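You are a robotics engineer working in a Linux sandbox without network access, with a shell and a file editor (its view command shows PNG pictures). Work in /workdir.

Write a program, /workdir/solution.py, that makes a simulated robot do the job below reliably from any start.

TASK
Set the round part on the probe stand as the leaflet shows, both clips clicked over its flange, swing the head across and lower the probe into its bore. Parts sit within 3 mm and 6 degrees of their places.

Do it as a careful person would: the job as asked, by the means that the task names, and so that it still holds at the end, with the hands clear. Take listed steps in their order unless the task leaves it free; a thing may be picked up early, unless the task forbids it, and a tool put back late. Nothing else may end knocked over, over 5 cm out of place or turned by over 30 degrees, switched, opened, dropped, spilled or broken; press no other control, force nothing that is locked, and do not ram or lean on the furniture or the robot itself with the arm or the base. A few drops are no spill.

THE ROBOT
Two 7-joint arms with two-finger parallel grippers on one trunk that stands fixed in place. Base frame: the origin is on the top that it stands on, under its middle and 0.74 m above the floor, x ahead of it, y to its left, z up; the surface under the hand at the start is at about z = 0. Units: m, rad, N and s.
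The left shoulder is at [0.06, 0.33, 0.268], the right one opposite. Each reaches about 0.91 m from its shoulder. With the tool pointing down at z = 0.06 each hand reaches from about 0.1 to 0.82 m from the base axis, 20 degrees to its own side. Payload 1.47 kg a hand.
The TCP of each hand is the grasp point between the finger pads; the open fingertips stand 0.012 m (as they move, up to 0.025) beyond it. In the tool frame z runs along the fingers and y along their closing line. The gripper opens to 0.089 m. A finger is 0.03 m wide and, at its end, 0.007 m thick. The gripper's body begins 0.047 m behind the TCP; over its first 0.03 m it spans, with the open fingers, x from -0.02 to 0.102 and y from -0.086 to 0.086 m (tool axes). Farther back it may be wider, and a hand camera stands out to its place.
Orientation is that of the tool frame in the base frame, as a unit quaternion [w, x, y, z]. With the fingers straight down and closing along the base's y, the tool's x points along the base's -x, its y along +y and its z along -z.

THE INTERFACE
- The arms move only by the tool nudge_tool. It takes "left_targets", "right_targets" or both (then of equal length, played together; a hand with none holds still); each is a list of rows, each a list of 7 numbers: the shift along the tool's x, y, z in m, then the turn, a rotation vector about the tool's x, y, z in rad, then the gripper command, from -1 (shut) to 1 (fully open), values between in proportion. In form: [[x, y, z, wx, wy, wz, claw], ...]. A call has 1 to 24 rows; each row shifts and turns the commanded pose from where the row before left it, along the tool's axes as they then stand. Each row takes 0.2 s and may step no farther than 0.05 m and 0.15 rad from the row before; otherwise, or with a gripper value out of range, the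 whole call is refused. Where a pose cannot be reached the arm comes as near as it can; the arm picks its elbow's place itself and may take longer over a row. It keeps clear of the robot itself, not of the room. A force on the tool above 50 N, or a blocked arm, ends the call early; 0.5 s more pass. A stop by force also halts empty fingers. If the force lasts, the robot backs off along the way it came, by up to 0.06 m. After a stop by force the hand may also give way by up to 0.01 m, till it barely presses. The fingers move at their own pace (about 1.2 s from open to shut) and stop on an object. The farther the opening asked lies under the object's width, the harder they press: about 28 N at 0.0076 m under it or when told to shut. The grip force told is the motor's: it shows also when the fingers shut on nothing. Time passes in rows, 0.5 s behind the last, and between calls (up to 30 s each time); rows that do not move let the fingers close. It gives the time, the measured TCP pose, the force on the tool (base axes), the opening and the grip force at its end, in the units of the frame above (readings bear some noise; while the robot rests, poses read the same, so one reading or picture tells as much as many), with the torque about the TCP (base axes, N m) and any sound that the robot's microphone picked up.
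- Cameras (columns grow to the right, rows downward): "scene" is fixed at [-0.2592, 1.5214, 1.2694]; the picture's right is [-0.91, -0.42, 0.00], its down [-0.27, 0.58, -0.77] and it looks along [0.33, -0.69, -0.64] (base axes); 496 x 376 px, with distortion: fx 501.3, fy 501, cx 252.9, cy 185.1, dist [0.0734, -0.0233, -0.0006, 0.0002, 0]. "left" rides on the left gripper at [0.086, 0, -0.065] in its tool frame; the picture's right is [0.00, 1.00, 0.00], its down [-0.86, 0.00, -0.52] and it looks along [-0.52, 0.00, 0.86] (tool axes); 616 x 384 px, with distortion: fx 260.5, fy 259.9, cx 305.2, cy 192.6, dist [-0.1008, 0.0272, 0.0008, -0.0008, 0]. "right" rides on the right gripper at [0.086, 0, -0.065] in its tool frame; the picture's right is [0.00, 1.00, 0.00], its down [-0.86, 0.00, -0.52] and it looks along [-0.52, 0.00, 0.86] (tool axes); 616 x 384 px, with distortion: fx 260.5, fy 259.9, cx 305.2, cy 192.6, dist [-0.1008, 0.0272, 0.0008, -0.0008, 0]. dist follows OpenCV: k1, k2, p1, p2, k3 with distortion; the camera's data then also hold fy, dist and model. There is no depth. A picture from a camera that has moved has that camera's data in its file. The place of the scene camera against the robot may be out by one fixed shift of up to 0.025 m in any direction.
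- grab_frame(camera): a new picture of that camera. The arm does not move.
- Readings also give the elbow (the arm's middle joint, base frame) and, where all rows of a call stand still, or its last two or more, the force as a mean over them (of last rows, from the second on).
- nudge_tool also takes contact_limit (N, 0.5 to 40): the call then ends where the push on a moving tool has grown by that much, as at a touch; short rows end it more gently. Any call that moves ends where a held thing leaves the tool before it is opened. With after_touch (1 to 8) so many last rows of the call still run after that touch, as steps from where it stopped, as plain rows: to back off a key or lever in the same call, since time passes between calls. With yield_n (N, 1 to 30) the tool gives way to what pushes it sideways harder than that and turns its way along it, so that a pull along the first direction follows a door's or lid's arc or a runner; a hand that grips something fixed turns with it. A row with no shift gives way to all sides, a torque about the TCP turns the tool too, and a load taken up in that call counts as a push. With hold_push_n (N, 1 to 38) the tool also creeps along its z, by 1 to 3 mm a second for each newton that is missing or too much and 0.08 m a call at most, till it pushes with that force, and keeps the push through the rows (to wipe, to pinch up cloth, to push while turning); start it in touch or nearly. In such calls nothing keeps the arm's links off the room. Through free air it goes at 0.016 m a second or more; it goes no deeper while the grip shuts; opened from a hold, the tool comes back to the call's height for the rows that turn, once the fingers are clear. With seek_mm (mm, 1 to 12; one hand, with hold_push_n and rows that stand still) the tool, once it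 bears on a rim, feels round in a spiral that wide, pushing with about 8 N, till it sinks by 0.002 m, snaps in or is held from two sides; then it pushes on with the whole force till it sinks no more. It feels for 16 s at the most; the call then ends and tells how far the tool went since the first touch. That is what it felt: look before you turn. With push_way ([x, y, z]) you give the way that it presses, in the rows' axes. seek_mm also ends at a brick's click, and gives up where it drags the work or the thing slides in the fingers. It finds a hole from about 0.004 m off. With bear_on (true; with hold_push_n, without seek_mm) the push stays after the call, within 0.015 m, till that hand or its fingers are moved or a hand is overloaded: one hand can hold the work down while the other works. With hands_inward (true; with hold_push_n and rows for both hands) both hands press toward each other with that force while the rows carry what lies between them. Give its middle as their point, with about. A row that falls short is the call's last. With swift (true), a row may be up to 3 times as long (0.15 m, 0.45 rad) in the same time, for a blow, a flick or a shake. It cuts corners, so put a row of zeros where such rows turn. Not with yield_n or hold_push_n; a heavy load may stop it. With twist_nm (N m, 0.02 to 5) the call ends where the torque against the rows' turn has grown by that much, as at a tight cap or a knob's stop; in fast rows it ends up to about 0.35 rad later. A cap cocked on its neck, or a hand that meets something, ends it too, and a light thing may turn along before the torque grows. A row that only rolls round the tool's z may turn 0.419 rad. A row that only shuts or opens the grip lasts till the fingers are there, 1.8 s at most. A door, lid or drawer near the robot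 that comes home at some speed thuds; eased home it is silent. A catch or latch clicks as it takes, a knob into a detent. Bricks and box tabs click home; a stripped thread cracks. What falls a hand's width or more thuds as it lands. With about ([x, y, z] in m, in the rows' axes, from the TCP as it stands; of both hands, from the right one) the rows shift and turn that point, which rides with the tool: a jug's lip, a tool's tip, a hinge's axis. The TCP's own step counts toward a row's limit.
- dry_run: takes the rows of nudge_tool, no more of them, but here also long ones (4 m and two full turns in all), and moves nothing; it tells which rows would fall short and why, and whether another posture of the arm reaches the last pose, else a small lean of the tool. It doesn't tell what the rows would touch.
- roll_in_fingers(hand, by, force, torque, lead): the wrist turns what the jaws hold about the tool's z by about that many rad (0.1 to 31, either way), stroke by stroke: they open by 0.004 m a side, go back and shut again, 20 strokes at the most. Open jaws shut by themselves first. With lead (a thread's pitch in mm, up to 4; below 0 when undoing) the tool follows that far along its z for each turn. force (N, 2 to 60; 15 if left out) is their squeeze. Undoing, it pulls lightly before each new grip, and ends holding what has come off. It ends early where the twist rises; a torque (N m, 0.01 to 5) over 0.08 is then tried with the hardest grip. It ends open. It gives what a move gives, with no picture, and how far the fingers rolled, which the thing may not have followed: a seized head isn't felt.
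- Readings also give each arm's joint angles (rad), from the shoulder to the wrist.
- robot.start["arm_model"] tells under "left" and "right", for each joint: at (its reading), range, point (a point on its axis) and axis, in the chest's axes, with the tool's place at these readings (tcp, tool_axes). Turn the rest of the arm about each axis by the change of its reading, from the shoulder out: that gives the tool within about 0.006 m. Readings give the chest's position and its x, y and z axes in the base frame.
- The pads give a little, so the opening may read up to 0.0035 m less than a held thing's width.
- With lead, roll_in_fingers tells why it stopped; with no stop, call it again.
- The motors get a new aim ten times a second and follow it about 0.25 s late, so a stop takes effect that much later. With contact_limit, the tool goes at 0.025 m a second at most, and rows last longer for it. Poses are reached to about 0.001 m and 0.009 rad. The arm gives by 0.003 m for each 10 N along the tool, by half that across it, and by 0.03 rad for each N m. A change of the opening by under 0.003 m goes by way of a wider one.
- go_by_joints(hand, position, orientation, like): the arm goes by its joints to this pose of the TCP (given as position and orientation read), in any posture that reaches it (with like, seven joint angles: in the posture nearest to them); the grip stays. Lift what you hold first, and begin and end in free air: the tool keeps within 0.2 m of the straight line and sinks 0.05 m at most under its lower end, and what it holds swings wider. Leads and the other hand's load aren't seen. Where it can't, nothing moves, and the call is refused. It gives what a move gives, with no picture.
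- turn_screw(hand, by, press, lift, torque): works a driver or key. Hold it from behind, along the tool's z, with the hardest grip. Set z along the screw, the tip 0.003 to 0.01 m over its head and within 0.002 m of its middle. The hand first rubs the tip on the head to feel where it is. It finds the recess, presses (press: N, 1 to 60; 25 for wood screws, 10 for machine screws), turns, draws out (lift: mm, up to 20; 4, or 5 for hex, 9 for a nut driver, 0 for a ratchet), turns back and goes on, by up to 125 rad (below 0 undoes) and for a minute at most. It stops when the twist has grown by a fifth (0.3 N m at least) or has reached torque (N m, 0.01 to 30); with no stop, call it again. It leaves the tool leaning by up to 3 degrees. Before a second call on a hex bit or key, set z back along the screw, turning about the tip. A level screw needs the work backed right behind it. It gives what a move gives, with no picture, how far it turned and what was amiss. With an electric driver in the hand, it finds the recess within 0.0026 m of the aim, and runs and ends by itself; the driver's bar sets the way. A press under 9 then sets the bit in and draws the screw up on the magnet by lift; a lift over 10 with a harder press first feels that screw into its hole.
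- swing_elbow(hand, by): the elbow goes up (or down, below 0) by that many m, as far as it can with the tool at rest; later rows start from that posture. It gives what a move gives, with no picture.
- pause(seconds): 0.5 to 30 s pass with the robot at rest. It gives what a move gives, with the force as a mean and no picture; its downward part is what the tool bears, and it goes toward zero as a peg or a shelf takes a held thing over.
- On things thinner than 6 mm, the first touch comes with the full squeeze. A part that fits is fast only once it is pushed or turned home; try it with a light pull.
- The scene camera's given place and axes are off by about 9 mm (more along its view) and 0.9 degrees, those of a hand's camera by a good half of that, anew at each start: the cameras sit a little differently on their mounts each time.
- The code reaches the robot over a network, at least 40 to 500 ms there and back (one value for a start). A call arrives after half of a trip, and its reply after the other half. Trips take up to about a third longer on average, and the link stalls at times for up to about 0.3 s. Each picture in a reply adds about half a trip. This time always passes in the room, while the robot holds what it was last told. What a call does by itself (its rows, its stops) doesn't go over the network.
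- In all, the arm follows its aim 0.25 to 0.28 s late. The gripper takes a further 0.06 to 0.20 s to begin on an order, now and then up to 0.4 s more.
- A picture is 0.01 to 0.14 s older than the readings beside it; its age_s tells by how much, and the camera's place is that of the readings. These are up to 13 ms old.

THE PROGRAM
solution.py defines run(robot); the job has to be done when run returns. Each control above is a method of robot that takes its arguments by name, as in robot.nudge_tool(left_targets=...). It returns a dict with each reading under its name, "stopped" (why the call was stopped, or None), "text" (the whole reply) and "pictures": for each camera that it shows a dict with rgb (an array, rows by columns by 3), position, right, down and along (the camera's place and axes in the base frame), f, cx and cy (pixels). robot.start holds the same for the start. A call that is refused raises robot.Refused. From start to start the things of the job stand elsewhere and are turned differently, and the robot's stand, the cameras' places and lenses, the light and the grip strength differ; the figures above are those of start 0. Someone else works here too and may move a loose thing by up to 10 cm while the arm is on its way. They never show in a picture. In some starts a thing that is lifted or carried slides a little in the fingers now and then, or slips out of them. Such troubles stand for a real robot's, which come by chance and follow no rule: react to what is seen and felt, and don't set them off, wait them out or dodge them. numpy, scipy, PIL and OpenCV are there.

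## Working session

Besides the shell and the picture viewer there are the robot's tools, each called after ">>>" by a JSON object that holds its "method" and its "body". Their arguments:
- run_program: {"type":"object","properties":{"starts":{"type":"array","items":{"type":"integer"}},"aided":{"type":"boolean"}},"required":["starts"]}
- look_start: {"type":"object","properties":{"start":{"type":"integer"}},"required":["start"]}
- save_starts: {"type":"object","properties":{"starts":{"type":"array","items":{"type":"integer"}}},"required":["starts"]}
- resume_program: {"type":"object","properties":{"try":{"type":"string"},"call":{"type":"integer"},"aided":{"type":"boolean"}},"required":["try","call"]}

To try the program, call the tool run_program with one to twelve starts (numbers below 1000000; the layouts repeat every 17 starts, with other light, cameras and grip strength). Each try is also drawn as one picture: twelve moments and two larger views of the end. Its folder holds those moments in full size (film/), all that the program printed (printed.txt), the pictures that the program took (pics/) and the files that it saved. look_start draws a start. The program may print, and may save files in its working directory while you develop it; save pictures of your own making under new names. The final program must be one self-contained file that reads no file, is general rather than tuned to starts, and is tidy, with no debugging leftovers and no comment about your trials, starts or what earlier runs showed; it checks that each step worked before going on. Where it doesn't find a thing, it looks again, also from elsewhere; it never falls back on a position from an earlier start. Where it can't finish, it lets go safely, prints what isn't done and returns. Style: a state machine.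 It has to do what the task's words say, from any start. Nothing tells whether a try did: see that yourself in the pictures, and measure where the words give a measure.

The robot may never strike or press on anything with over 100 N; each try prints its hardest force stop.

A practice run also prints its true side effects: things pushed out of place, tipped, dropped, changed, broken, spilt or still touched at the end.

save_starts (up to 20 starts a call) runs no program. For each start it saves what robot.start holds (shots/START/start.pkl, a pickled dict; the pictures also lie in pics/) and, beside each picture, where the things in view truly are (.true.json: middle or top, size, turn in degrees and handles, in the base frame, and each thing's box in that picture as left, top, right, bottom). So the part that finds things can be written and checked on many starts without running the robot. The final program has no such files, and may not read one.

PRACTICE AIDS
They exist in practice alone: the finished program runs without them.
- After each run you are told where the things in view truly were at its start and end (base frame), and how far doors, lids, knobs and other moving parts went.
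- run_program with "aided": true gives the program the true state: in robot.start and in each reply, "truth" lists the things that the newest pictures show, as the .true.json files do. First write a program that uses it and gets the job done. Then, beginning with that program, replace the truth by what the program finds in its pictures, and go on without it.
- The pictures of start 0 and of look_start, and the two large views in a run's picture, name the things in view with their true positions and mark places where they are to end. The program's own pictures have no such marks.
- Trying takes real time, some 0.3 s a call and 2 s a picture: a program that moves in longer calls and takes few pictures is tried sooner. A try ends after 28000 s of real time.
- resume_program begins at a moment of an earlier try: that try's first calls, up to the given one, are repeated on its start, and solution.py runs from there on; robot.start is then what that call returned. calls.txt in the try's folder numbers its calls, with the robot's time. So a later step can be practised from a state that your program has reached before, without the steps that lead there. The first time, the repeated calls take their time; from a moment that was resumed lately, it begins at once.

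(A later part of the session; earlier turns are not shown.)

View /workdir/pics/a.png

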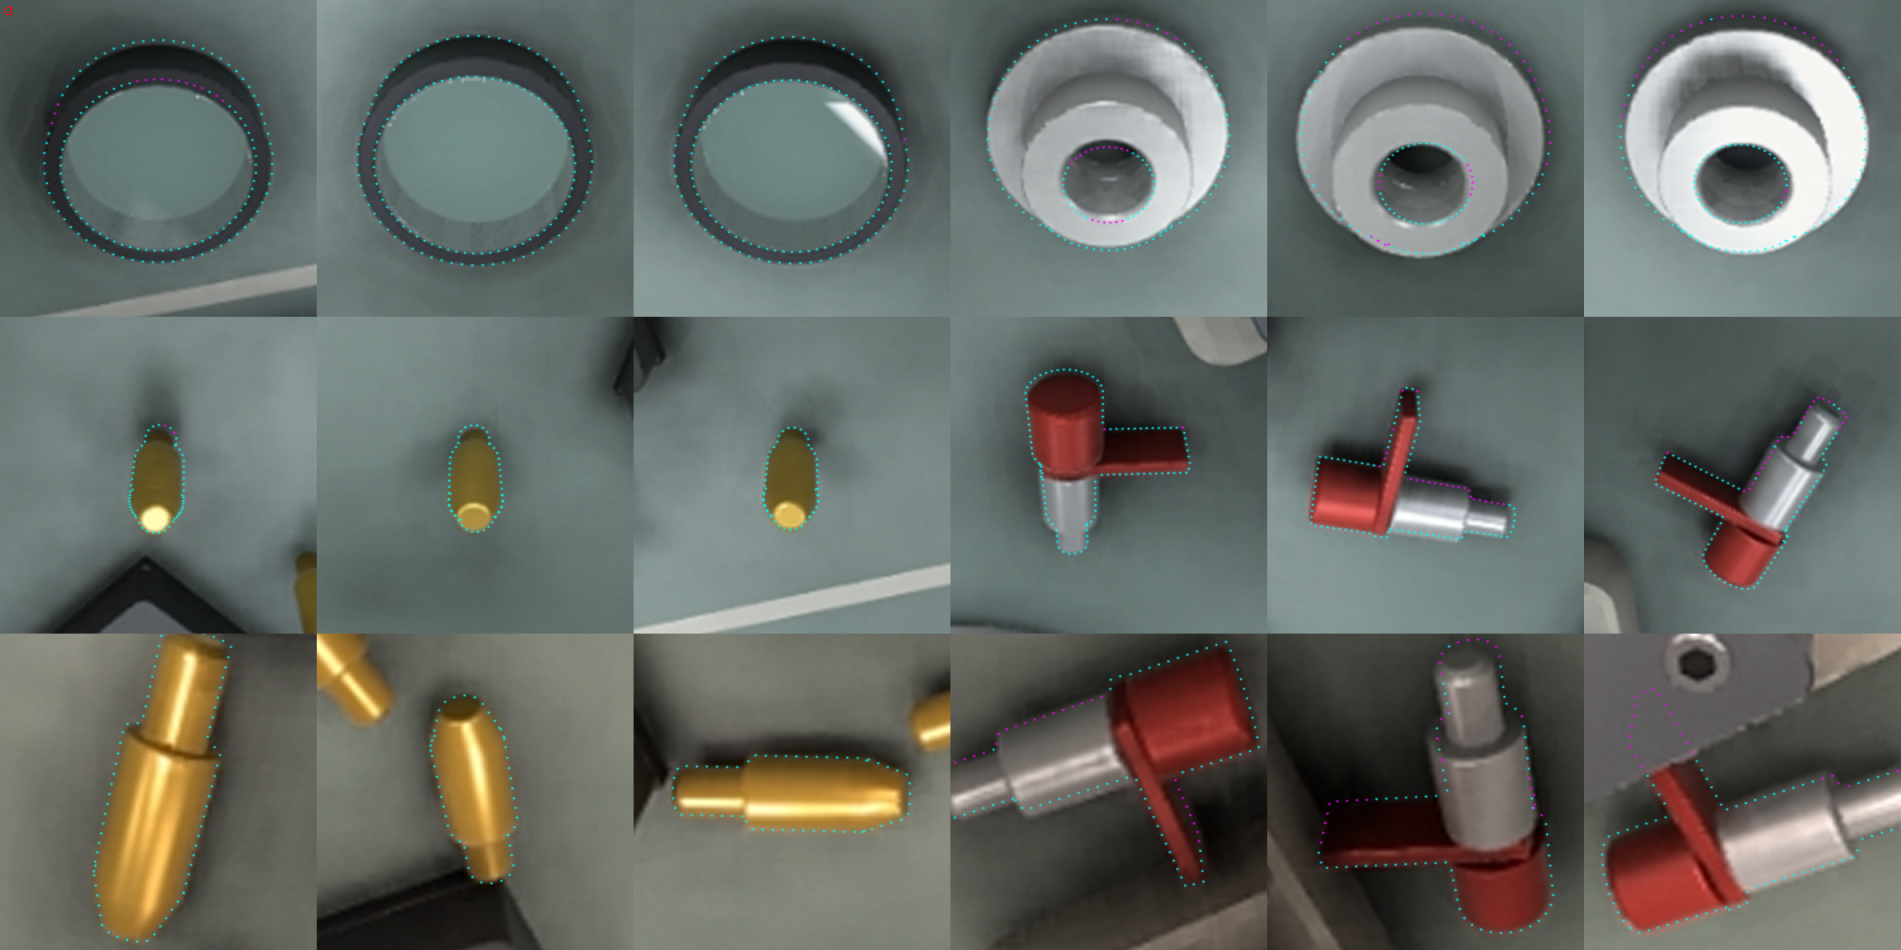

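```bash
cd /workdir && wc -l src/*.py dev/*.py && cat src/a_geom.py src/b_arm.py
```

```text
  150 src/a_geom.py
  127 src/b_arm.py
  103 src/c_things.py
   67 src/d_world.py
  189 src/e_motion.py
  266 src/f_vision.py
   58 src/g_lookout.py
   57 dev/ba.py
   26 dev/collect1.py
   34 dev/collect2.py
   37 dev/dbg.py
   28 dev/hook.py
   38 dev/kin0.py
   88 dev/lib0.py
   34 dev/load.py
   18 dev/meas.py
   16 dev/mos.py
   51 dev/plan0.py
   13 dev/truths.py
   19 dev/view.py
   20 dev/x.py
 1439 total
"""Mount the round part on the probe stand, clip it, swing the head across and lower the probe.

Units are m, rad, N and s.  A pose is a 4 x 4 matrix; unless named otherwise it is in the base frame.
"""
import contextlib
import itertools
from dataclasses import dataclass
from functools import cached_property

import cv2
import numpy as np
from scipy import ndimage
from scipy.sparse import csgraph
from scipy.spatial.transform import Rotation

MM = 0.001
DEG = np.pi / 180
UP = np.array([0.0, 0.0, 1.0])


class Setback(Exception):
    """A step did not work out; the state machine may try it again."""


class NoWay(Setback):
    """The arm cannot get to a pose; another one may do."""


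# ---------------------------------------------------------------- poses

def turn(axis, angle):
    """Pose(s) turned about the axis 0, 1 or 2."""
    angle = np.asarray(angle, float)
    i, j = (axis + 1) % 3, (axis + 2) % 3
    out = np.tile(np.eye(4), angle.shape + (1, 1))
    out[..., i, i] = out[..., j, j] = np.cos(angle)
    out[..., j, i] = np.sin(angle)
    out[..., i, j] = -np.sin(angle)
    return out


def shift(*offset):
    """Pose(s) shifted by three numbers or by vector(s)."""
    offset = np.asarray(offset[0] if len(offset) == 1 else offset, float)
    out = np.tile(np.eye(4), offset.shape[:-1] + (1, 1))
    out[..., :3, 3] = offset
    return out


def motion(step):
    """Pose(s) from six numbers: a shift and a rotation vector."""
    step = np.array(step, float)
    out = shift(step[..., :3])
    out[..., :3, :3] = Rotation.from_rotvec(step[..., 3:].reshape(-1, 3)).as_matrix().reshape(step.shape[:-1] + (3, 3))
    return out


def inverse(pose):
    return np.linalg.inv(pose)


def difference(start, end):
    """The six numbers that lead from one pose to another, in the first one's axes."""
    step = inverse(start) @ end
    return np.concatenate([step[:3, 3], Rotation.from_matrix(step[:3, :3]).as_rotvec()])


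def apply(pose, points):
    """Points (M x 3) carried by one pose (gives M x 3) or by N poses (gives N x M x 3)."""
    points = np.asarray(points, float)
    if points.ndim == 1:
        return pose[..., :3, :3] @ points + pose[..., :3, 3]
    return points @ np.swapaxes(pose[..., :3, :3], -1, -2) + pose[..., None, :3, 3]


def length(vectors):
    return np.sqrt(np.square(vectors).sum(-1))


def wrap(angle):
    return (angle + np.pi) % (2 * np.pi) - np.pi


def heading(vector):
    return np.arctan2(vector[..., 1], vector[..., 0])


def ramp(values, zero, one):
    return np.clip((values - zero) / (one - zero), 0, 1)


def circle(radius, z=0.0, count=32):
    angles = np.arange(count) * 2 * np.pi / count
    return np.stack([radius * np.cos(angles), radius * np.sin(angles), np.full(count, z)], 1)


# ---------------------------------------------------------------- shapes

class Box:
    """A box between two corners (given in mm)."""

    def __init__(self, low, high, colour=None):
        self.low, self.high, self.colour = np.array(low) * MM, np.array(high) * MM, colour
        self.vertices = np.array(list(itertools.product(*zip(self.low, self.high))))

    def distance(self, points):
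        beyond = np.maximum(self.low - points, points - self.high)
        return length(np.maximum(beyond, 0)) + np.minimum(beyond.max(-1), 0)


class Round:
    """An upright cylinder or cone between two heights (given in mm)."""

    def __init__(self, heights, radii, colour=None, at=(0, 0)):
        self.heights, self.radii = np.array(heights) * MM, np.broadcast_to(radii, 2) * MM
        self.at, self.colour = np.array([*at, 0]) * MM, colour
        self.vertices = np.vstack([circle(r, z) for r, z in zip(self.radii, self.heights)]) + self.at

    def distance(self, points):
        z = points[..., 2]
        out = length(points[..., :2] - self.at[:2]) - np.interp(z, self.heights, self.radii)
        over = np.maximum(self.heights[0] - z, z - self.heights[1])
        return np.hypot(np.maximum(out, 0), np.maximum(over, 0)) + np.minimum(np.maximum(out, over), 0)


class Shape:
    """A rigid body made of convex pieces."""

    def __init__(self, *pieces):
        self.pieces = pieces
        self.vertices = np.vstack([piece.vertices for piece in pieces])
        self.middle = (self.vertices.min(0) + self.vertices.max(0)) / 2
        self.reach = length(self.vertices - self.middle).max()
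        self.core = np.vstack([0.4 * p.vertices[::len(p.vertices) // 8] + 0.6 * p.vertices.mean(0) for p in pieces])

    def distance(self, pose, points, horizon):
        """Distance of points (M x 3) from the body; those well beyond the horizon read as the horizon."""
        out = np.full(len(points), horizon)
        near = np.square(points - apply(pose, self.middle)).sum(-1) < (self.reach + horizon) ** 2
        if near.any():
            local = apply(inverse(pose), points[near])
            out[near] = np.min([piece.distance(local) for piece in self.pieces], 0)
        return out


def spheres(*chains):
    """Rows of centre and radius from chains of (from, to, radius, count), given in mm."""
    return np.array([[*centre, radius] for start, end, radius, count in chains
                     for centre in np.linspace(start, end, count)]) * MM


# ---------------------------------------------------------------- the robot's build

FULL_GAP = 0.0888
PAD_HALF_WIDTH, PAD_LENGTH, PAD_THICKNESS = 0.015, 0.038, 0.007
UPPER_ARM, FOREARM, WRIST = (0.0525, 0, 0.293), (-0.0775, 0, 0.3425), (-0.076, 0, 0.247)
HAND_BODY = spheres(((14, -42, -57), (14, 42, -57), 14, 5), ((-14, -42, -57), (-14, 42, -57), 14, 5),
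                    ((0, -24, -85), (0, 24, -85), 32, 3), ((0, -16, -120), (0, 16, -120), 36, 2),
                    ((-45, 0, -90), (-45, 0, -106), 20, 2), ((92, 0, -78), (92, 0, -78), 23, 1),
                    ((70, 0, -100), (50, 0, -113), 12, 2))
LINKS = {1: spheres(((0, 10, 0), (0, -75, 0), 47, 3), ((0, -80, 50), (0, -75, 105), 42, 2),
                    ((0, -35, 120), (0, 0, 125), 45, 2), ((0, 0, 165), (0, 0, 200), 45, 2)),
         2: spheres(((-35, -12, -60), (0, -35, 0), 45, 3)),
         3: spheres(((0, 10, 0), (0, 80, 0), 43, 3), ((-25, 75, 35), (-70, 65, 100), 40, 3),
                    ((-77, 20, 120), (-77, 0, 185), 40, 3)),
         4: spheres(((0, 10, -135), (0, 60, -85), 35, 3), ((0, 65, -45), (0, 65, 0), 34, 2)),
         5: spheres(((0, 25, 0), (0, -40, 0), 37, 3), ((-38, -20, 0), (-38, -20, 35), 36, 2),
                    ((-76, 0, -3), (-76, 0, 95), 40, 4))}
PEDESTAL = Shape(Round((0, 12), 64), Round((12, 270), (46, 52)), Box((-85, -25, 10), (-40, 25, 50)))
MAST = Shape(Round((0, 110), 52), Box((-145, -35, 85), (85, 35, 125)), Box((-70, -20, 120), (20, 20, 330)),
             Box((-120, -20, 330), (-30, 20, 540)), Box((-180, -20, 540), (-80, 20, 800)))


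def fingertip(gap):
    """How far the fingertips stand beyond the TCP: the fingers swing on parallel links."""
    return np.sqrt(0.055 ** 2 - (gap / 2 - 0.0089) ** 2) - 0.030


def finger_spheres(gap, fine=False):
    """Both fingers with their knuckles; the fine model follows the pads to about a millimetre."""
    y, z = gap / 2 / MM, fingertip(gap) / MM
    chains = [((-7, y + 11, z - 43), (7, y + 11, z - 43), 10, 2),
              ((0, y + 26, z - 58), (0, 50 + 0.62 * y, z - 72), 13, 2)]
    if fine:
        chains += [((-12, y + 3.5, z - back), (12, y + 3.5, z - back), 3.5, 7) for back in (3.5, 8, 13, 19, 26, 33)]
        chains += [((-14, y + out, z - 1), (14, y + out, z - 1), 1, 7) for out in (1, 6)]
        chains += [((x, y + 9, z - 9), (x, y + 9, z - 30), 4, 4) for x in (-5, 5)]
    else:
        chains += [((x, y + 5, z - 7), (x, y + 5, z - 27), 9, 3) for x in (-8, 8)]
    one = spheres(*chains)
    return np.vstack([one, one * [1, -1, 1, 1]])


def hand_spheres(gap):
    return np.vstack([HAND_BODY, finger_spheres(gap)])


class Kinematics:
    """One arm: seven joints that turn in turn about z and y when it stands straight up."""

    def __init__(self, model, chest):
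        self.shoulder = np.array(model["point"][0]) + chest
        self.sense = np.where(np.arange(7) % 2, 1, np.sign(model["axis"][0][2]))
        self.low, self.high = np.array(model["range"]).T
        self.base = shift(self.shoulder * [1, 1, 0])
        self.owner = np.concatenate([np.full(len(s), joint) for joint, s in LINKS.items()])

    def frames(self, joints):
        """The frames of the first six links and of the tool (N x 7 x 4 x 4)."""
        joints = np.atleast_2d(joints) * self.sense
        offsets = {0: self.shoulder, 2: UPPER_ARM, 4: FOREARM, 6: WRIST}
        frame, out = np.eye(4), []
        for j in range(7):
            step = turn(1 if j % 2 else 2, joints[:, j] + (np.pi if j == 6 else 0))
            if j == 2:
                frame = frame @ step @ shift(offsets[j])
            else:
                frame = frame @ shift(offsets[j]) @ step if j in offsets else frame @ step
            out.append(frame)
        return np.stack(out, 1)

    def postures(self, pose, last=np.linspace(-2.9, 2.9, 88)):
        """The postures that reach a tool pose, for a row of angles of the last joint."""
        hand = pose @ turn(2, np.pi - last * self.sense[6])
        to_wrist = apply(hand, -np.array(WRIST)) - self.shoulder
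        hand, hinge = hand[:, :3, :3], hand[:, :3, 1]
        upper, fore = length(UPPER_ARM), length(FOREARM)
        straight = np.arctan2(UPPER_ARM[0], UPPER_ARM[2]) - np.arctan2(FOREARM[0], FOREARM[2])
        found = []
        with np.errstate(invalid="ignore"):
            elbow = straight + np.arccos((length(to_wrist) ** 2 - upper ** 2 - fore ** 2) / (2 * upper * fore))
            unbend = turn(1, -elbow)[:, :3, :3]
            local = unbend @ UPPER_ARM + FOREARM
            flat = to_wrist - (to_wrist * hinge).sum(1, keepdims=True) * hinge
            span = length(flat)[:, None]
            cosine = local[:, 2:] / span
            for side in (1, -1):
                z = (cosine * flat + side * np.sqrt(1 - cosine ** 2) * np.cross(hinge, flat)) / span
                x = (to_wrist - local[:, 2:] * z) / local[:, :1]
                forearm = np.stack([x, np.cross(z, x), z], 2)
                arm, wrist = forearm @ unbend, forearm.transpose(0, 2, 1) @ hand
                for way in (1, -1):
                    found.append(np.stack([
                        heading(way * arm[:, :, 2]), way * np.arccos(np.clip(arm[:, 2, 2], -1, 1)),
                        np.arctan2(way * arm[:, 2, 1], -way * arm[:, 2, 0]), elbow,
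                        np.arctan2(-wrist[:, 0, 1], wrist[:, 1, 1]), np.arctan2(-wrist[:, 2, 0], wrist[:, 2, 2]),
                        last * self.sense[6]], 1) * self.sense)
            found = np.concatenate(found)
            return found[self.slack(found) > 0.02]

    def slack(self, joints):
        """How far the joints are from the nearest end of their ranges."""
        return np.minimum(joints - self.low, self.high - joints).min(-1)

    def link_spheres(self, frames):
        """Centres (N x M x 3) and radii of the spheres that fill the links."""
        centres = np.concatenate([apply(frames[:, joint], s[:, :3]) for joint, s in LINKS.items()], 1)
        return centres, np.concatenate([s[:, 3] for s in LINKS.values()])

    def self_room(self, frames, hand):
        """Room to spare between the outer end of the arm and its own pedestal and upper links.

        The controller keeps a berth of its own, a smaller one for the fingers and what they hold.
        """
        centres, radii = self.link_spheres(frames)
        centres = np.concatenate([centres, apply(frames[:, 6], hand[:, :3])], 1)
        radii = np.concatenate([radii, hand[:, 3]])
        owner = np.concatenate([self.owner, np.full(len(hand), 6)])
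        outer = owner >= 4
        berth = np.concatenate([np.full(len(self.owner), 0.028), np.where(hand[:, 2] > -0.03, 0.014, 0.024)])
        room = PEDESTAL.pieces[1].distance(centres[:, outer] - self.base[:3, 3])
        room = (room - (radii + berth)[outer]).min(1)
        for first, second in ((owner <= 2, outer), (owner == 3, owner == 6)):
            a, b = centres[:, first], centres[:, second]
            square = (a * a).sum(-1)[:, :, None] + (b * b).sum(-1)[:, None] - 2 * a @ b.transpose(0, 2, 1)
            room = np.minimum(room, (np.sqrt(square) - radii[first, None] - radii[second]).min((1, 2)) - 0.03)
        return room
```

```bash
cd /workdir && cat src/c_things.py src/d_world.py
```

```text
# ---------------------------------------------------------------- the things of the job

@dataclass(eq=False)
class Kind:
    """What a thing of the job looks like and where the fingers take it.  Its z axis is its own upright."""
    name: str
    shape: Shape
    hint: dict = None       # colour: points round the anchor that show it, however the thing is turned
    samples: dict = None    # colour: points of the thing's own frame that show it
    marks: tuple = ()       # flat circles that show from above
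    anchor: float = 0.0     # height of a point on the axis; things that may lie any way have one
    waist: Round = None     # the piece that the fingers take
    wing: Shape = None      # what stands out beyond the waist
    is_round: bool = False


@dataclass(eq=False)
class Thing:
    kind: Kind
    pose: np.ndarray
    quality: float = 1.0    # how well it fitted the pictures

    @property
    def middle(self):
        return apply(self.pose, self.kind.shape.middle)

    def distance(self, points, horizon=0.08):
        return self.kind.shape.distance(self.pose, points, horizon)

    def overlaps(self, other):
        return (other.distance(apply(self.pose, self.kind.shape.core)) < 0).any()


def rings(*rows):
    """Points on circles given as (radius in mm, height in mm, count)."""
    return np.vstack([circle(radius * MM, z * MM, count) for radius, z, count in rows])


def lattice(xs, ys, zs):
    return np.array(list(itertools.product(xs, ys, zs))) * MM


def mark(radius, z, colour, at=(0, 0)):
    return Round((z, z), radius, colour, at)


STAGE_TOP, RECESS_FLOOR, PEG_LENGTH = 0.040, 0.035, 0.012
PIN_HOLES = ((35.6, 0), (-25.2, 25.2), (-25.2, -25.2))
SOCKETS = ((0, 50), (0, -50))
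HOLDER_HOLES = ((-29.5, -46), (-29.5, 0), (-29.5, 46), (36.4, -30), (36.4, 30))

STAND = Kind(
    "stand",
    Shape(Box((-54, -66, 20), (54, 66, 40)), Box((-67, -76, 0), (80, 76, 20)), Box((80, -68, 0), (110, 68, 20)),
          Box((110, -55, 0), (140, 55, 20)), Box((140, -42, 0), (166, 42, 20)), Round((20, 36), 32, at=(122, 0)),
          Round((36, 237), 24, at=(122, 0)), Round((113, 128), 30, at=(122, 0))),
    hint={"pale": rings((13, 35, 8)), "slate": rings((42, 40, 12))},
    samples={"pale": np.vstack([rings((18, 35, 8)), lattice([72], [-62, -35, 35, 62], [20])]),
             "slate": np.vstack([lattice([-48, 48], [-45, -20, 20, 45], [40]), lattice([-25, 25], [-60, 60], [40])]),
             "dark": np.array([(*at, 40) for at in PIN_HOLES + SOCKETS]) * MM},
    marks=(mark(22, 34.8, "pale"), mark(27, 40, "dark"), *(mark(4.6, 40, "dark", at) for at in PIN_HOLES),
           *(mark(6.65, 40, "pale", at) for at in SOCKETS), *(mark(4.4, 40, "dark", at) for at in SOCKETS),
           *(mark(3, 40, "pale", at) for at in itertools.product((-45, 45), (-57, 57)))))

COLUMN = shift(0.122, 0, 0)
HEAD = Kind(
    "head",
    Shape(Box((-27, -27, 176), (27, 27, 228)), Box((-13, 25, 186), (13, 100, 218)),
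          Box((-68, 96, 175), (22, 148, 226)), Round((137, 176), 25, at=(-42, 122)),
          Round((135, 176), 9, at=(0, 122)), Round((112, 135), 3, at=(0, 122)), Round((226, 256), 15, at=(0, 122))))

HOLDER = Kind(
    "holder", Shape(Box((-52, -65, 0), (52, 65, 20), "dark")),
    hint={"dark": rings((20, 20, 6), (45, 20, 12)), "table": rings((95, 0, 12))},
    samples={"dark": lattice([-47, 0, 47], [-60, -20, 20, 60], [20]),
             "table": np.vstack([lattice([-60, 60], [-45, 0, 45], [10]), lattice([-35, 0, 35], [-73, 73], [10])]),
             "pit": np.array([(*at, 20) for at in HOLDER_HOLES]) * MM},
    marks=tuple(mark(5, 20, "dark", at) for at in HOLDER_HOLES))

GLASS_RING = Round((0, 14), 26, "dark")
GLASS_LOOK = {"dark": rings((24.2, 13, 16)), "glass": rings((8, 14, 4), (17, 14, 8)), "light": rings((36, 7, 8))}
GLASS = Kind("glass insert", Shape(GLASS_RING), GLASS_LOOK, GLASS_LOOK, marks=(mark(22.3, 14, "light"),),
             waist=GLASS_RING, is_round=True)

FLANGE, BOSS = Round((0, 8), 29, "pale"), Round((8, 24), 18.3, "pale")
PART_LOOK = {"pale": rings((25.5, 8, 12), (14, 24, 8)), "table": rings((37, 4, 12)), "pit": rings((0, 22, 1))}
PART = Kind("round part", Shape(FLANGE, BOSS), PART_LOOK, PART_LOOK, marks=(mark(10, 24, "dark"),),
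            waist=BOSS, wing=Shape(FLANGE), is_round=True)

PIN_BODY = Round((12, 30), 6, "brass")
PIN = Kind("centring pin", Shape(Round((0, 12), 4, "brass"), PIN_BODY, Round((30, 37), (6, 3.5), "brass")),
           hint={"brass": rings((0, 0, 1))},
           samples={"brass": rings((2.5, 1.5, 4), (2.5, 7, 3), (4.5, 14, 5), (4.5, 21, 5), (4.5, 29, 5), (2, 35.5, 4))},
           anchor=0.021, waist=PIN_BODY, is_round=True)

TONGUE, CAP = Box((-6, -6, 30), (27, 6, 33), "red"), Round((33, 48), 8, "red")
CLIP = Kind("clip", Shape(Round((0, 12), 4, "steel"), Round((12, 30), 6.25, "steel"), TONGUE, CAP),
            hint={"red": rings((0, 0, 1))},
            samples={"red": np.vstack([rings((6.5, 35, 6), (6.5, 46.5, 6)), lattice([13, 19, 25], [-4.5, 4.5], [31.5])]),
                     "other": rings((2.5, 1.5, 3), (2.5, 7, 3), (4.5, 14, 4), (4.5, 22, 4))},
            anchor=0.040, waist=CAP, wing=Shape(TONGUE))


# ---------------------------------------------------------------- the known world

class Clutter:
    """Whatever else stands on the table, as heights over a grid; what has not been seen counts as full."""

    CELL, CORNER, CELLS = 0.006, np.array([-0.24, -0.3, 0.0]), (176, 236, 62)
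    TALLEST = 0.276

    def __init__(self):
        self.ground = self.CORNER + self.CELL * np.moveaxis(np.indices(self.CELLS[:2] + (1,))[..., 0], 0, -1)
        self.heights = np.full(self.CELLS[:2], self.TALLEST)
        self.rebuild()

    def carve(self, picture):
        """Whatever lies on a line of sight to bare table is empty."""
        bare = (picture.colours["table"] > 0.5).astype(np.uint8)
        bare = cv2.dilate(cv2.erode(bare, np.ones((5, 5))), np.ones((3, 3)))
        for z in np.concatenate([np.arange(0, 8), np.arange(8, self.TALLEST / self.CELL, 2)]) * self.CELL:
            higher = self.heights > z
            pixels = (picture.project(self.ground[higher] + z * UP) + 0.5).clip(0, picture.camera.size - 1).astype(int)
            self.heights[higher] = np.where(bare[pixels[:, 1], pixels[:, 0]], z, self.heights[higher])

    def make_room(self, thing):
        """A thing that is known by its shape is no clutter."""
        near = thing.distance((self.ground + 5 * MM * UP).reshape(-1, 3)) < 0.016
        self.heights[near.reshape(self.heights.shape)] = 0

    def rebuild(self):
        """Work out the distances anew.  Low, narrow strips are tape; narrow slits come from green in drawings."""
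        heights = np.where(self.heights > 0.015, self.heights, ndimage.grey_opening(self.heights, (3, 3)))
        heights = ndimage.grey_closing(heights, (5, 5))
        free = np.arange(self.CELLS[2]) * self.CELL >= heights[..., None] - MM
        self.field = (ndimage.distance_transform_edt(free) * self.CELL - 3 * MM).astype(np.float32)

    def distance(self, points):
        return ndimage.map_coordinates(self.field, ((points - self.CORNER) / self.CELL).T, order=1, mode="nearest")


class World:
    """The table, the things whose places are known, and the clutter."""

    def __init__(self, base):
        self.things = [Thing(Kind("mast", MAST), np.eye(4)), Thing(Kind("pedestal", PEDESTAL), base)]
        self.clutter = Clutter()

    def update_clutter(self, pictures):
        for picture in pictures:
            self.clutter.carve(picture)
        for thing in self.things:
            self.clutter.make_room(thing)
        self.clutter.rebuild()

    def distance(self, points, without=()):
        """Distance of points (... x 3) from everything that stands on the table."""
        flat = points.reshape(-1, 3)
        out = self.clutter.distance(flat)
        low, high = flat.min(0), flat.max(0)
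        for thing in self.things:
            if thing not in without and length(thing.middle - thing.middle.clip(low, high)) < thing.kind.shape.reach + 0.09:
                out = np.minimum(out, thing.distance(flat, 0.09))
        return out.reshape(points.shape[:-1])

    def clearance(self, centres, radii, floor=0.0, without=()):
        """The least room round each set of spheres (... x M), the table at the floor's height included."""
        return (np.minimum(self.distance(centres, without), centres[..., 2] - floor) - radii).min(-1)
```

```bash
cd /workdir && cat src/e_motion.py src/g_lookout.py
```

```text
# ---------------------------------------------------------------- moving

class Arm:
    """One arm as the interface offers it."""

    def __init__(self, robot, side):
        self.robot, self.side, self.reply = robot, side, robot.start
        self.kinematics = Kinematics(robot.start["arm_model"][side], robot.start["chest position"])
        self.aim, self.opening = self.pose, FULL_GAP

    def reading(self, name):
        return np.array(self.reply[f"{self.side}_{name}"])

    @property
    def pose(self):
        pose = shift(self.reading("position"))
        pose[:3, :3] = Rotation.from_quat(np.roll(self.reading("orientation"), -1)).as_matrix()
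        return pose

    @property
    def joints(self):
        return self.reading("joint angles")

    @property
    def gap(self):
        return float(self.reading("finger_gap"))

    def jump(self, joints):
        """Go to a posture by the joints."""
        pose = self.kinematics.frames(joints)[0, 6]
        try:
            self.reply = self.robot.go_by_joints(
                hand=self.side, position=pose[:3, 3].tolist(), like=joints.tolist(),
                orientation=np.roll(Rotation.from_matrix(pose[:3, :3]).as_quat(), 1).tolist())
        except self.robot.Refused as refusal:
            raise NoWay(f"the arm refuses a move ({refusal})") from refusal
        self.aim = pose
        if self.reply["stopped"]:
            self.aim = self.pose
            raise Setback(f"the arm stopped on its way ({self.reply['stopped']})")

    def nudge(self, steps, **options):
        """Play up to 24 rows; tells whether they ran to their end."""
        claw = min(2 * self.opening / FULL_GAP - 1, 1.0)
        rows = [[*map(float, step), float(claw)] for step in steps]
        self.reply = self.robot.nudge_tool(**{f"{self.side}_targets": rows}, **options)
        for step in steps:
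            self.aim = self.aim @ motion(step)
        ended_early = self.reply["stopped"] or "out of reach" in self.reply["text"]
        if ended_early or options.keys() - {"contact_limit"}:
            self.aim = self.pose
        return not ended_early

    def slide(self, *poses, pace=0.02, **options):
        """Go straight from pose to pose, by at most pace a row; tells whether the last was reached."""
        steps = []
        for start, end in zip((self.aim, *poses), poses):
            whole = difference(start, end)
            count = int(max(length(whole[:3]) / pace, length(whole[3:]) / (5 * pace))) + 1
            stations = [motion(whole * k / count) for k in range(count + 1)]
            steps += map(difference, stations, stations[1:])
        return all(self.nudge(steps[k:k + 24], **options) for k in range(0, len(steps), 24))

    def settle(self, pose, within=0.4 * MM):
        """Work off what the arm's slack leaves between the tool and a pose close by."""
        for _ in range(4):
            error = difference(self.pose, pose)
            if length(error[:3]) < within and length(error[3:]) < 0.6 * DEG:
                break
            self.slide(self.aim @ motion(error))

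    def grip(self, opening):
        self.opening = opening
        self.nudge(np.zeros((1, 6)))


class Pilot:
    """Takes the arm through the known world without touching anything."""

    BERTH = 0.014

    def __init__(self, arm, world):
        self.arm, self.kinematics, self.world = arm, arm.kinematics, world
        self.random = np.random.default_rng(0)

    def link_room(self, frames, hand):
        """Room that the links have to spare, against the world and against the robot itself."""
        centres, radii = self.kinematics.link_spheres(frames)
        outer = self.kinematics.owner > 1
        room = self.world.clearance(centres[:, outer], radii[outer]) - 0.012
        return np.minimum(room, self.kinematics.self_room(frames, hand))

    def room(self, joints, hand):
        frames = self.kinematics.frames(joints)
        hand_room = self.world.clearance(apply(frames[:, 6], hand[:, :3]), hand[:, 3], floor=0.035)
        return np.minimum(hand_room, self.link_room(frames, hand))

    def is_natural(self, joints):
        """Postures with the elbow up and not far back: only these does the controller take as they are given."""
        return ((np.abs(joints[:, 2]) < 1.7) & (joints[:, 1] > -0.9) & (joints[:, 1] < 1.2)
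                & (self.kinematics.slack(joints) > 0.04))

    def postures(self, pose, hand):
        """The postures that reach a pose with the links clear, and how awkward each is."""
        joints = self.kinematics.postures(pose)
        joints = joints[self.is_natural(joints)]
        if len(joints) == 0:
            return joints, np.zeros(0)
        frames = self.kinematics.frames(joints)
        room = self.link_room(frames, hand)
        cost = (2 * (0.565 - frames[:, 2, 2, 3]) + 0.004 / (np.clip(room, 0, 0.04) + 0.004)
                + 0.08 / np.minimum(self.kinematics.slack(joints), 0.5) + 0.1 * joints[:, 2] ** 2
                + 0.04 / (np.minimum(np.abs(joints[:, 5]), 0.5) + 0.02) - 0.3)
        return joints[room > 0], cost[room > 0]

    def posture(self, start, end, hand):
        """The best posture at a pose from which the arm can slide on to another, if any: (cost, joints) or None."""
        ends, end_costs = self.postures(start if end is None else end, hand)
        starts, start_costs = (ends, end_costs) if end is None or len(ends) == 0 else self.postures(start, hand)
        if len(starts) == 0:
            return None
        change = np.abs(starts[:, None] - ends).max(2)
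        costs = (start_costs[:, None] + end_costs) / 2 + np.where(change < 0.6, 0.5 * change, np.inf)
        costs = costs.min(1) + 0.02 * np.abs(starts - self.arm.joints).sum(1)
        return (costs.min(), starts[costs.argmin()]) if np.isfinite(costs.min()) else None

    def is_free(self, start, end, hand, ends):
        """Whether a leg keeps its berth; near the two ends of the whole route it need have no more than they."""
        joints = np.linspace(start, end, int(np.abs(start - end).max() / 0.04) + 3)
        near_ends = self.room(ends, hand) - 0.003 + 0.04 * np.abs(joints[:, None] - ends).max(2)
        return (self.room(joints, hand) > np.minimum(near_ends.min(1), self.BERTH)).all()

    def ways_out(self, joints):
        """Postures like this one with the tool drawn back, upward or both."""
        pose, found = self.kinematics.frames(joints)[0, 6], [joints]
        for back, up in ((0.05, 0), (0.1, 0), (0, 0.06), (0.06, 0.06), (0, 0.15), (0.1, 0.12), (0, 0.28), (0.1, 0.22)):
            options = self.kinematics.postures(shift(0, 0, up) @ pose @ shift(0, 0, -back))
            if len(options) and pose[2, 3] + up < 0.45:
                found.append(options[np.square(options - joints).sum(1).argmin()])
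        return np.array(found)

    def route(self, goal, hand):
        """Postures that lead to the goal, from a roadmap whose legs are checked as they are needed."""
        ends = np.array([self.arm.joints, goal])
        if self.is_free(*ends, hand, ends):
            return [goal]
        first, last = self.ways_out(ends[0]), self.ways_out(goal)
        for spread in (0.2, 0.4, 0.8):
            along = self.random.uniform(-0.4, 1.4, (600, 1)).clip(0, 1)
            nodes = self.random.choice(first, 600) * (1 - along) + self.random.choice(last, 600) * along
            nodes += self.random.normal(size=nodes.shape) * self.random.uniform(0.1, 1, along.shape) * spread
            nodes = np.vstack([first[1:], last[1:], nodes])
            nodes = nodes[self.is_natural(nodes) & (self.kinematics.frames(nodes)[:, 6, 2, 3] < 0.55)]
            nodes = np.vstack([ends, nodes[self.room(nodes, hand) > 1.3 * self.BERTH][:90]])
            change = np.abs(nodes[:, None] - nodes)
            legs, checked = change.max(2) + 0.3 * change.sum(2) + 0.2 * change.max(2) ** 2 + 1, set()
            for _ in range(500):
                costs, onward = csgraph.dijkstra(legs, indices=1, return_predecessors=True)
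                if not np.isfinite(costs[0]):
                    break
                path = [0]
                while path[-1] != 1:
                    path.append(onward[path[-1]])
                for leg in zip(path, path[1:]):
                    if leg not in checked and not self.is_free(*nodes[list(leg)], hand, ends):
                        legs[leg] = legs[leg[::-1]] = 0
                        break
                    checked.add(leg)
                else:
                    return list(nodes[path[1:]])
        raise NoWay("no clear way for the arm")

    def travel(self, goal, hand):
        """Go to a posture leg by leg, each checked again from where the arm truly is."""
        ends, stops = np.array([self.arm.joints, goal]), self.route(goal, hand)
        for _ in range(16):
            tool = self.kinematics.frames(np.linspace(self.arm.joints, stops[0], 21))[:, 6, :3, 3]
            strays = length(tool - np.linspace(tool[0], tool[-1], 21)).max() > 0.14
            if strays or tool[:, 2].min() < min(tool[0, 2], tool[-1, 2]) - 0.03:
                stops.insert(0, (self.arm.joints + stops[0]) / 2)
                continue
            self.arm.jump(stops.pop(0))
            if not stops:
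                return
            if not self.is_free(self.arm.joints, stops[0], hand, ends):
                ends[0], stops = self.arm.joints, self.route(goal, hand)
        raise NoWay("the arm does not keep to its route")


class Lookout:
    """Brings the hand camera to places from which it sees what is asked for."""

    MOUNT = np.array([0.086, 0.0, -0.065])
    SQUINT = 21 * DEG       # between the fingers' direction and the line of sight to the open part of a picture

    def __init__(self, robot, pilot):
        self.robot, self.pilot, self.arm, self.world = robot, pilot, pilot.arm, pilot.world
        self.camera = Camera(robot.start["pictures"][self.arm.side])

    def snap(self):
        data = self.robot.grab_frame(camera=self.arm.side)["pictures"][self.arm.side]
        fingers = finger_spheres(self.arm.gap)
        centres, radii = self.arm.kinematics.link_spheres(self.arm.kinematics.frames(self.arm.joints))
        blockers = np.column_stack([np.vstack([apply(self.arm.pose, fingers[:, :3]), centres[0]]),
                                    np.concatenate([fingers[:, 3], radii])])
        return Picture(self.camera, data, blockers)

    def look(self, points, distance, lean=30 * DEG, earlier=(), without=(), yaw=None):
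        """A picture of some points, leaning by about so much, from another side than the earlier pictures."""
        target, hand = np.mean(points, 0), hand_spheres(FULL_GAP)
        yaws, leans, spans = (grid.ravel() for grid in np.meshgrid(
            np.arange(24) * 15 * DEG, np.array([-55, -42, -30, -15, 0, 15, 30]) * DEG, [1, 1.3]))
        poses = (shift(target) @ turn(2, yaws) @ turn(1, np.pi + leans) @ shift(-distance * spans[:, None] * UP)
                 @ turn(1, self.SQUINT) @ shift(-self.MOUNT))
        eyes = apply(poses, self.MOUNT)
        lines = points[:, None] + (eyes[:, None, None] - points[:, None]) * np.geomspace(0.03, 1, 24)[:, None]
        hidden = (self.world.distance(lines, without) < 0).any(-1).mean(-1)
        costs = 6 * hidden + (np.abs(np.abs(leans) - lean) / (20 * DEG)) ** 2 + 2 * (spans - 1)
        if yaw is not None:
            costs += np.abs(wrap(yaws - yaw))
        for picture in earlier:
            former = (picture.eye - target) / length(picture.eye - target)
            costs += 3 * ramp(np.arccos(((eyes - target) @ former / length(eyes - target)).clip(-1, 1)), 50 * DEG, 0)
        room = self.world.clearance(apply(poses, hand[:, :3]), hand[:, 3], floor=0.035)
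        costs = np.where(room > self.pilot.BERTH, costs + 0.01 / np.maximum(room, 0.01), np.inf)
        options = []
        for k in np.argsort(costs)[:min(np.isfinite(costs).sum(), 80)]:
            posture = self.pilot.posture(poses[k], None, hand)
            if posture:
                options.append((costs[k] + posture[0] + 0.25 * np.abs(posture[1] - self.arm.joints).max(), posture[1]))
            if len(options) == 10:
                break
        if self.arm.opening != FULL_GAP:
            self.arm.grip(FULL_GAP)
        for _, joints in sorted(options, key=lambda option: option[0])[:4]:
            with contextlib.suppress(NoWay):
                self.pilot.travel(joints, hand)
                return self.snap()
        raise NoWay("no place to look from")

    def look_round(self, points, count=3, distance=0.16, without=()):
        pictures = []
        for _ in range(count):
            pictures.append(self.look(points, distance, earlier=pictures, without=without))
        return pictures
```

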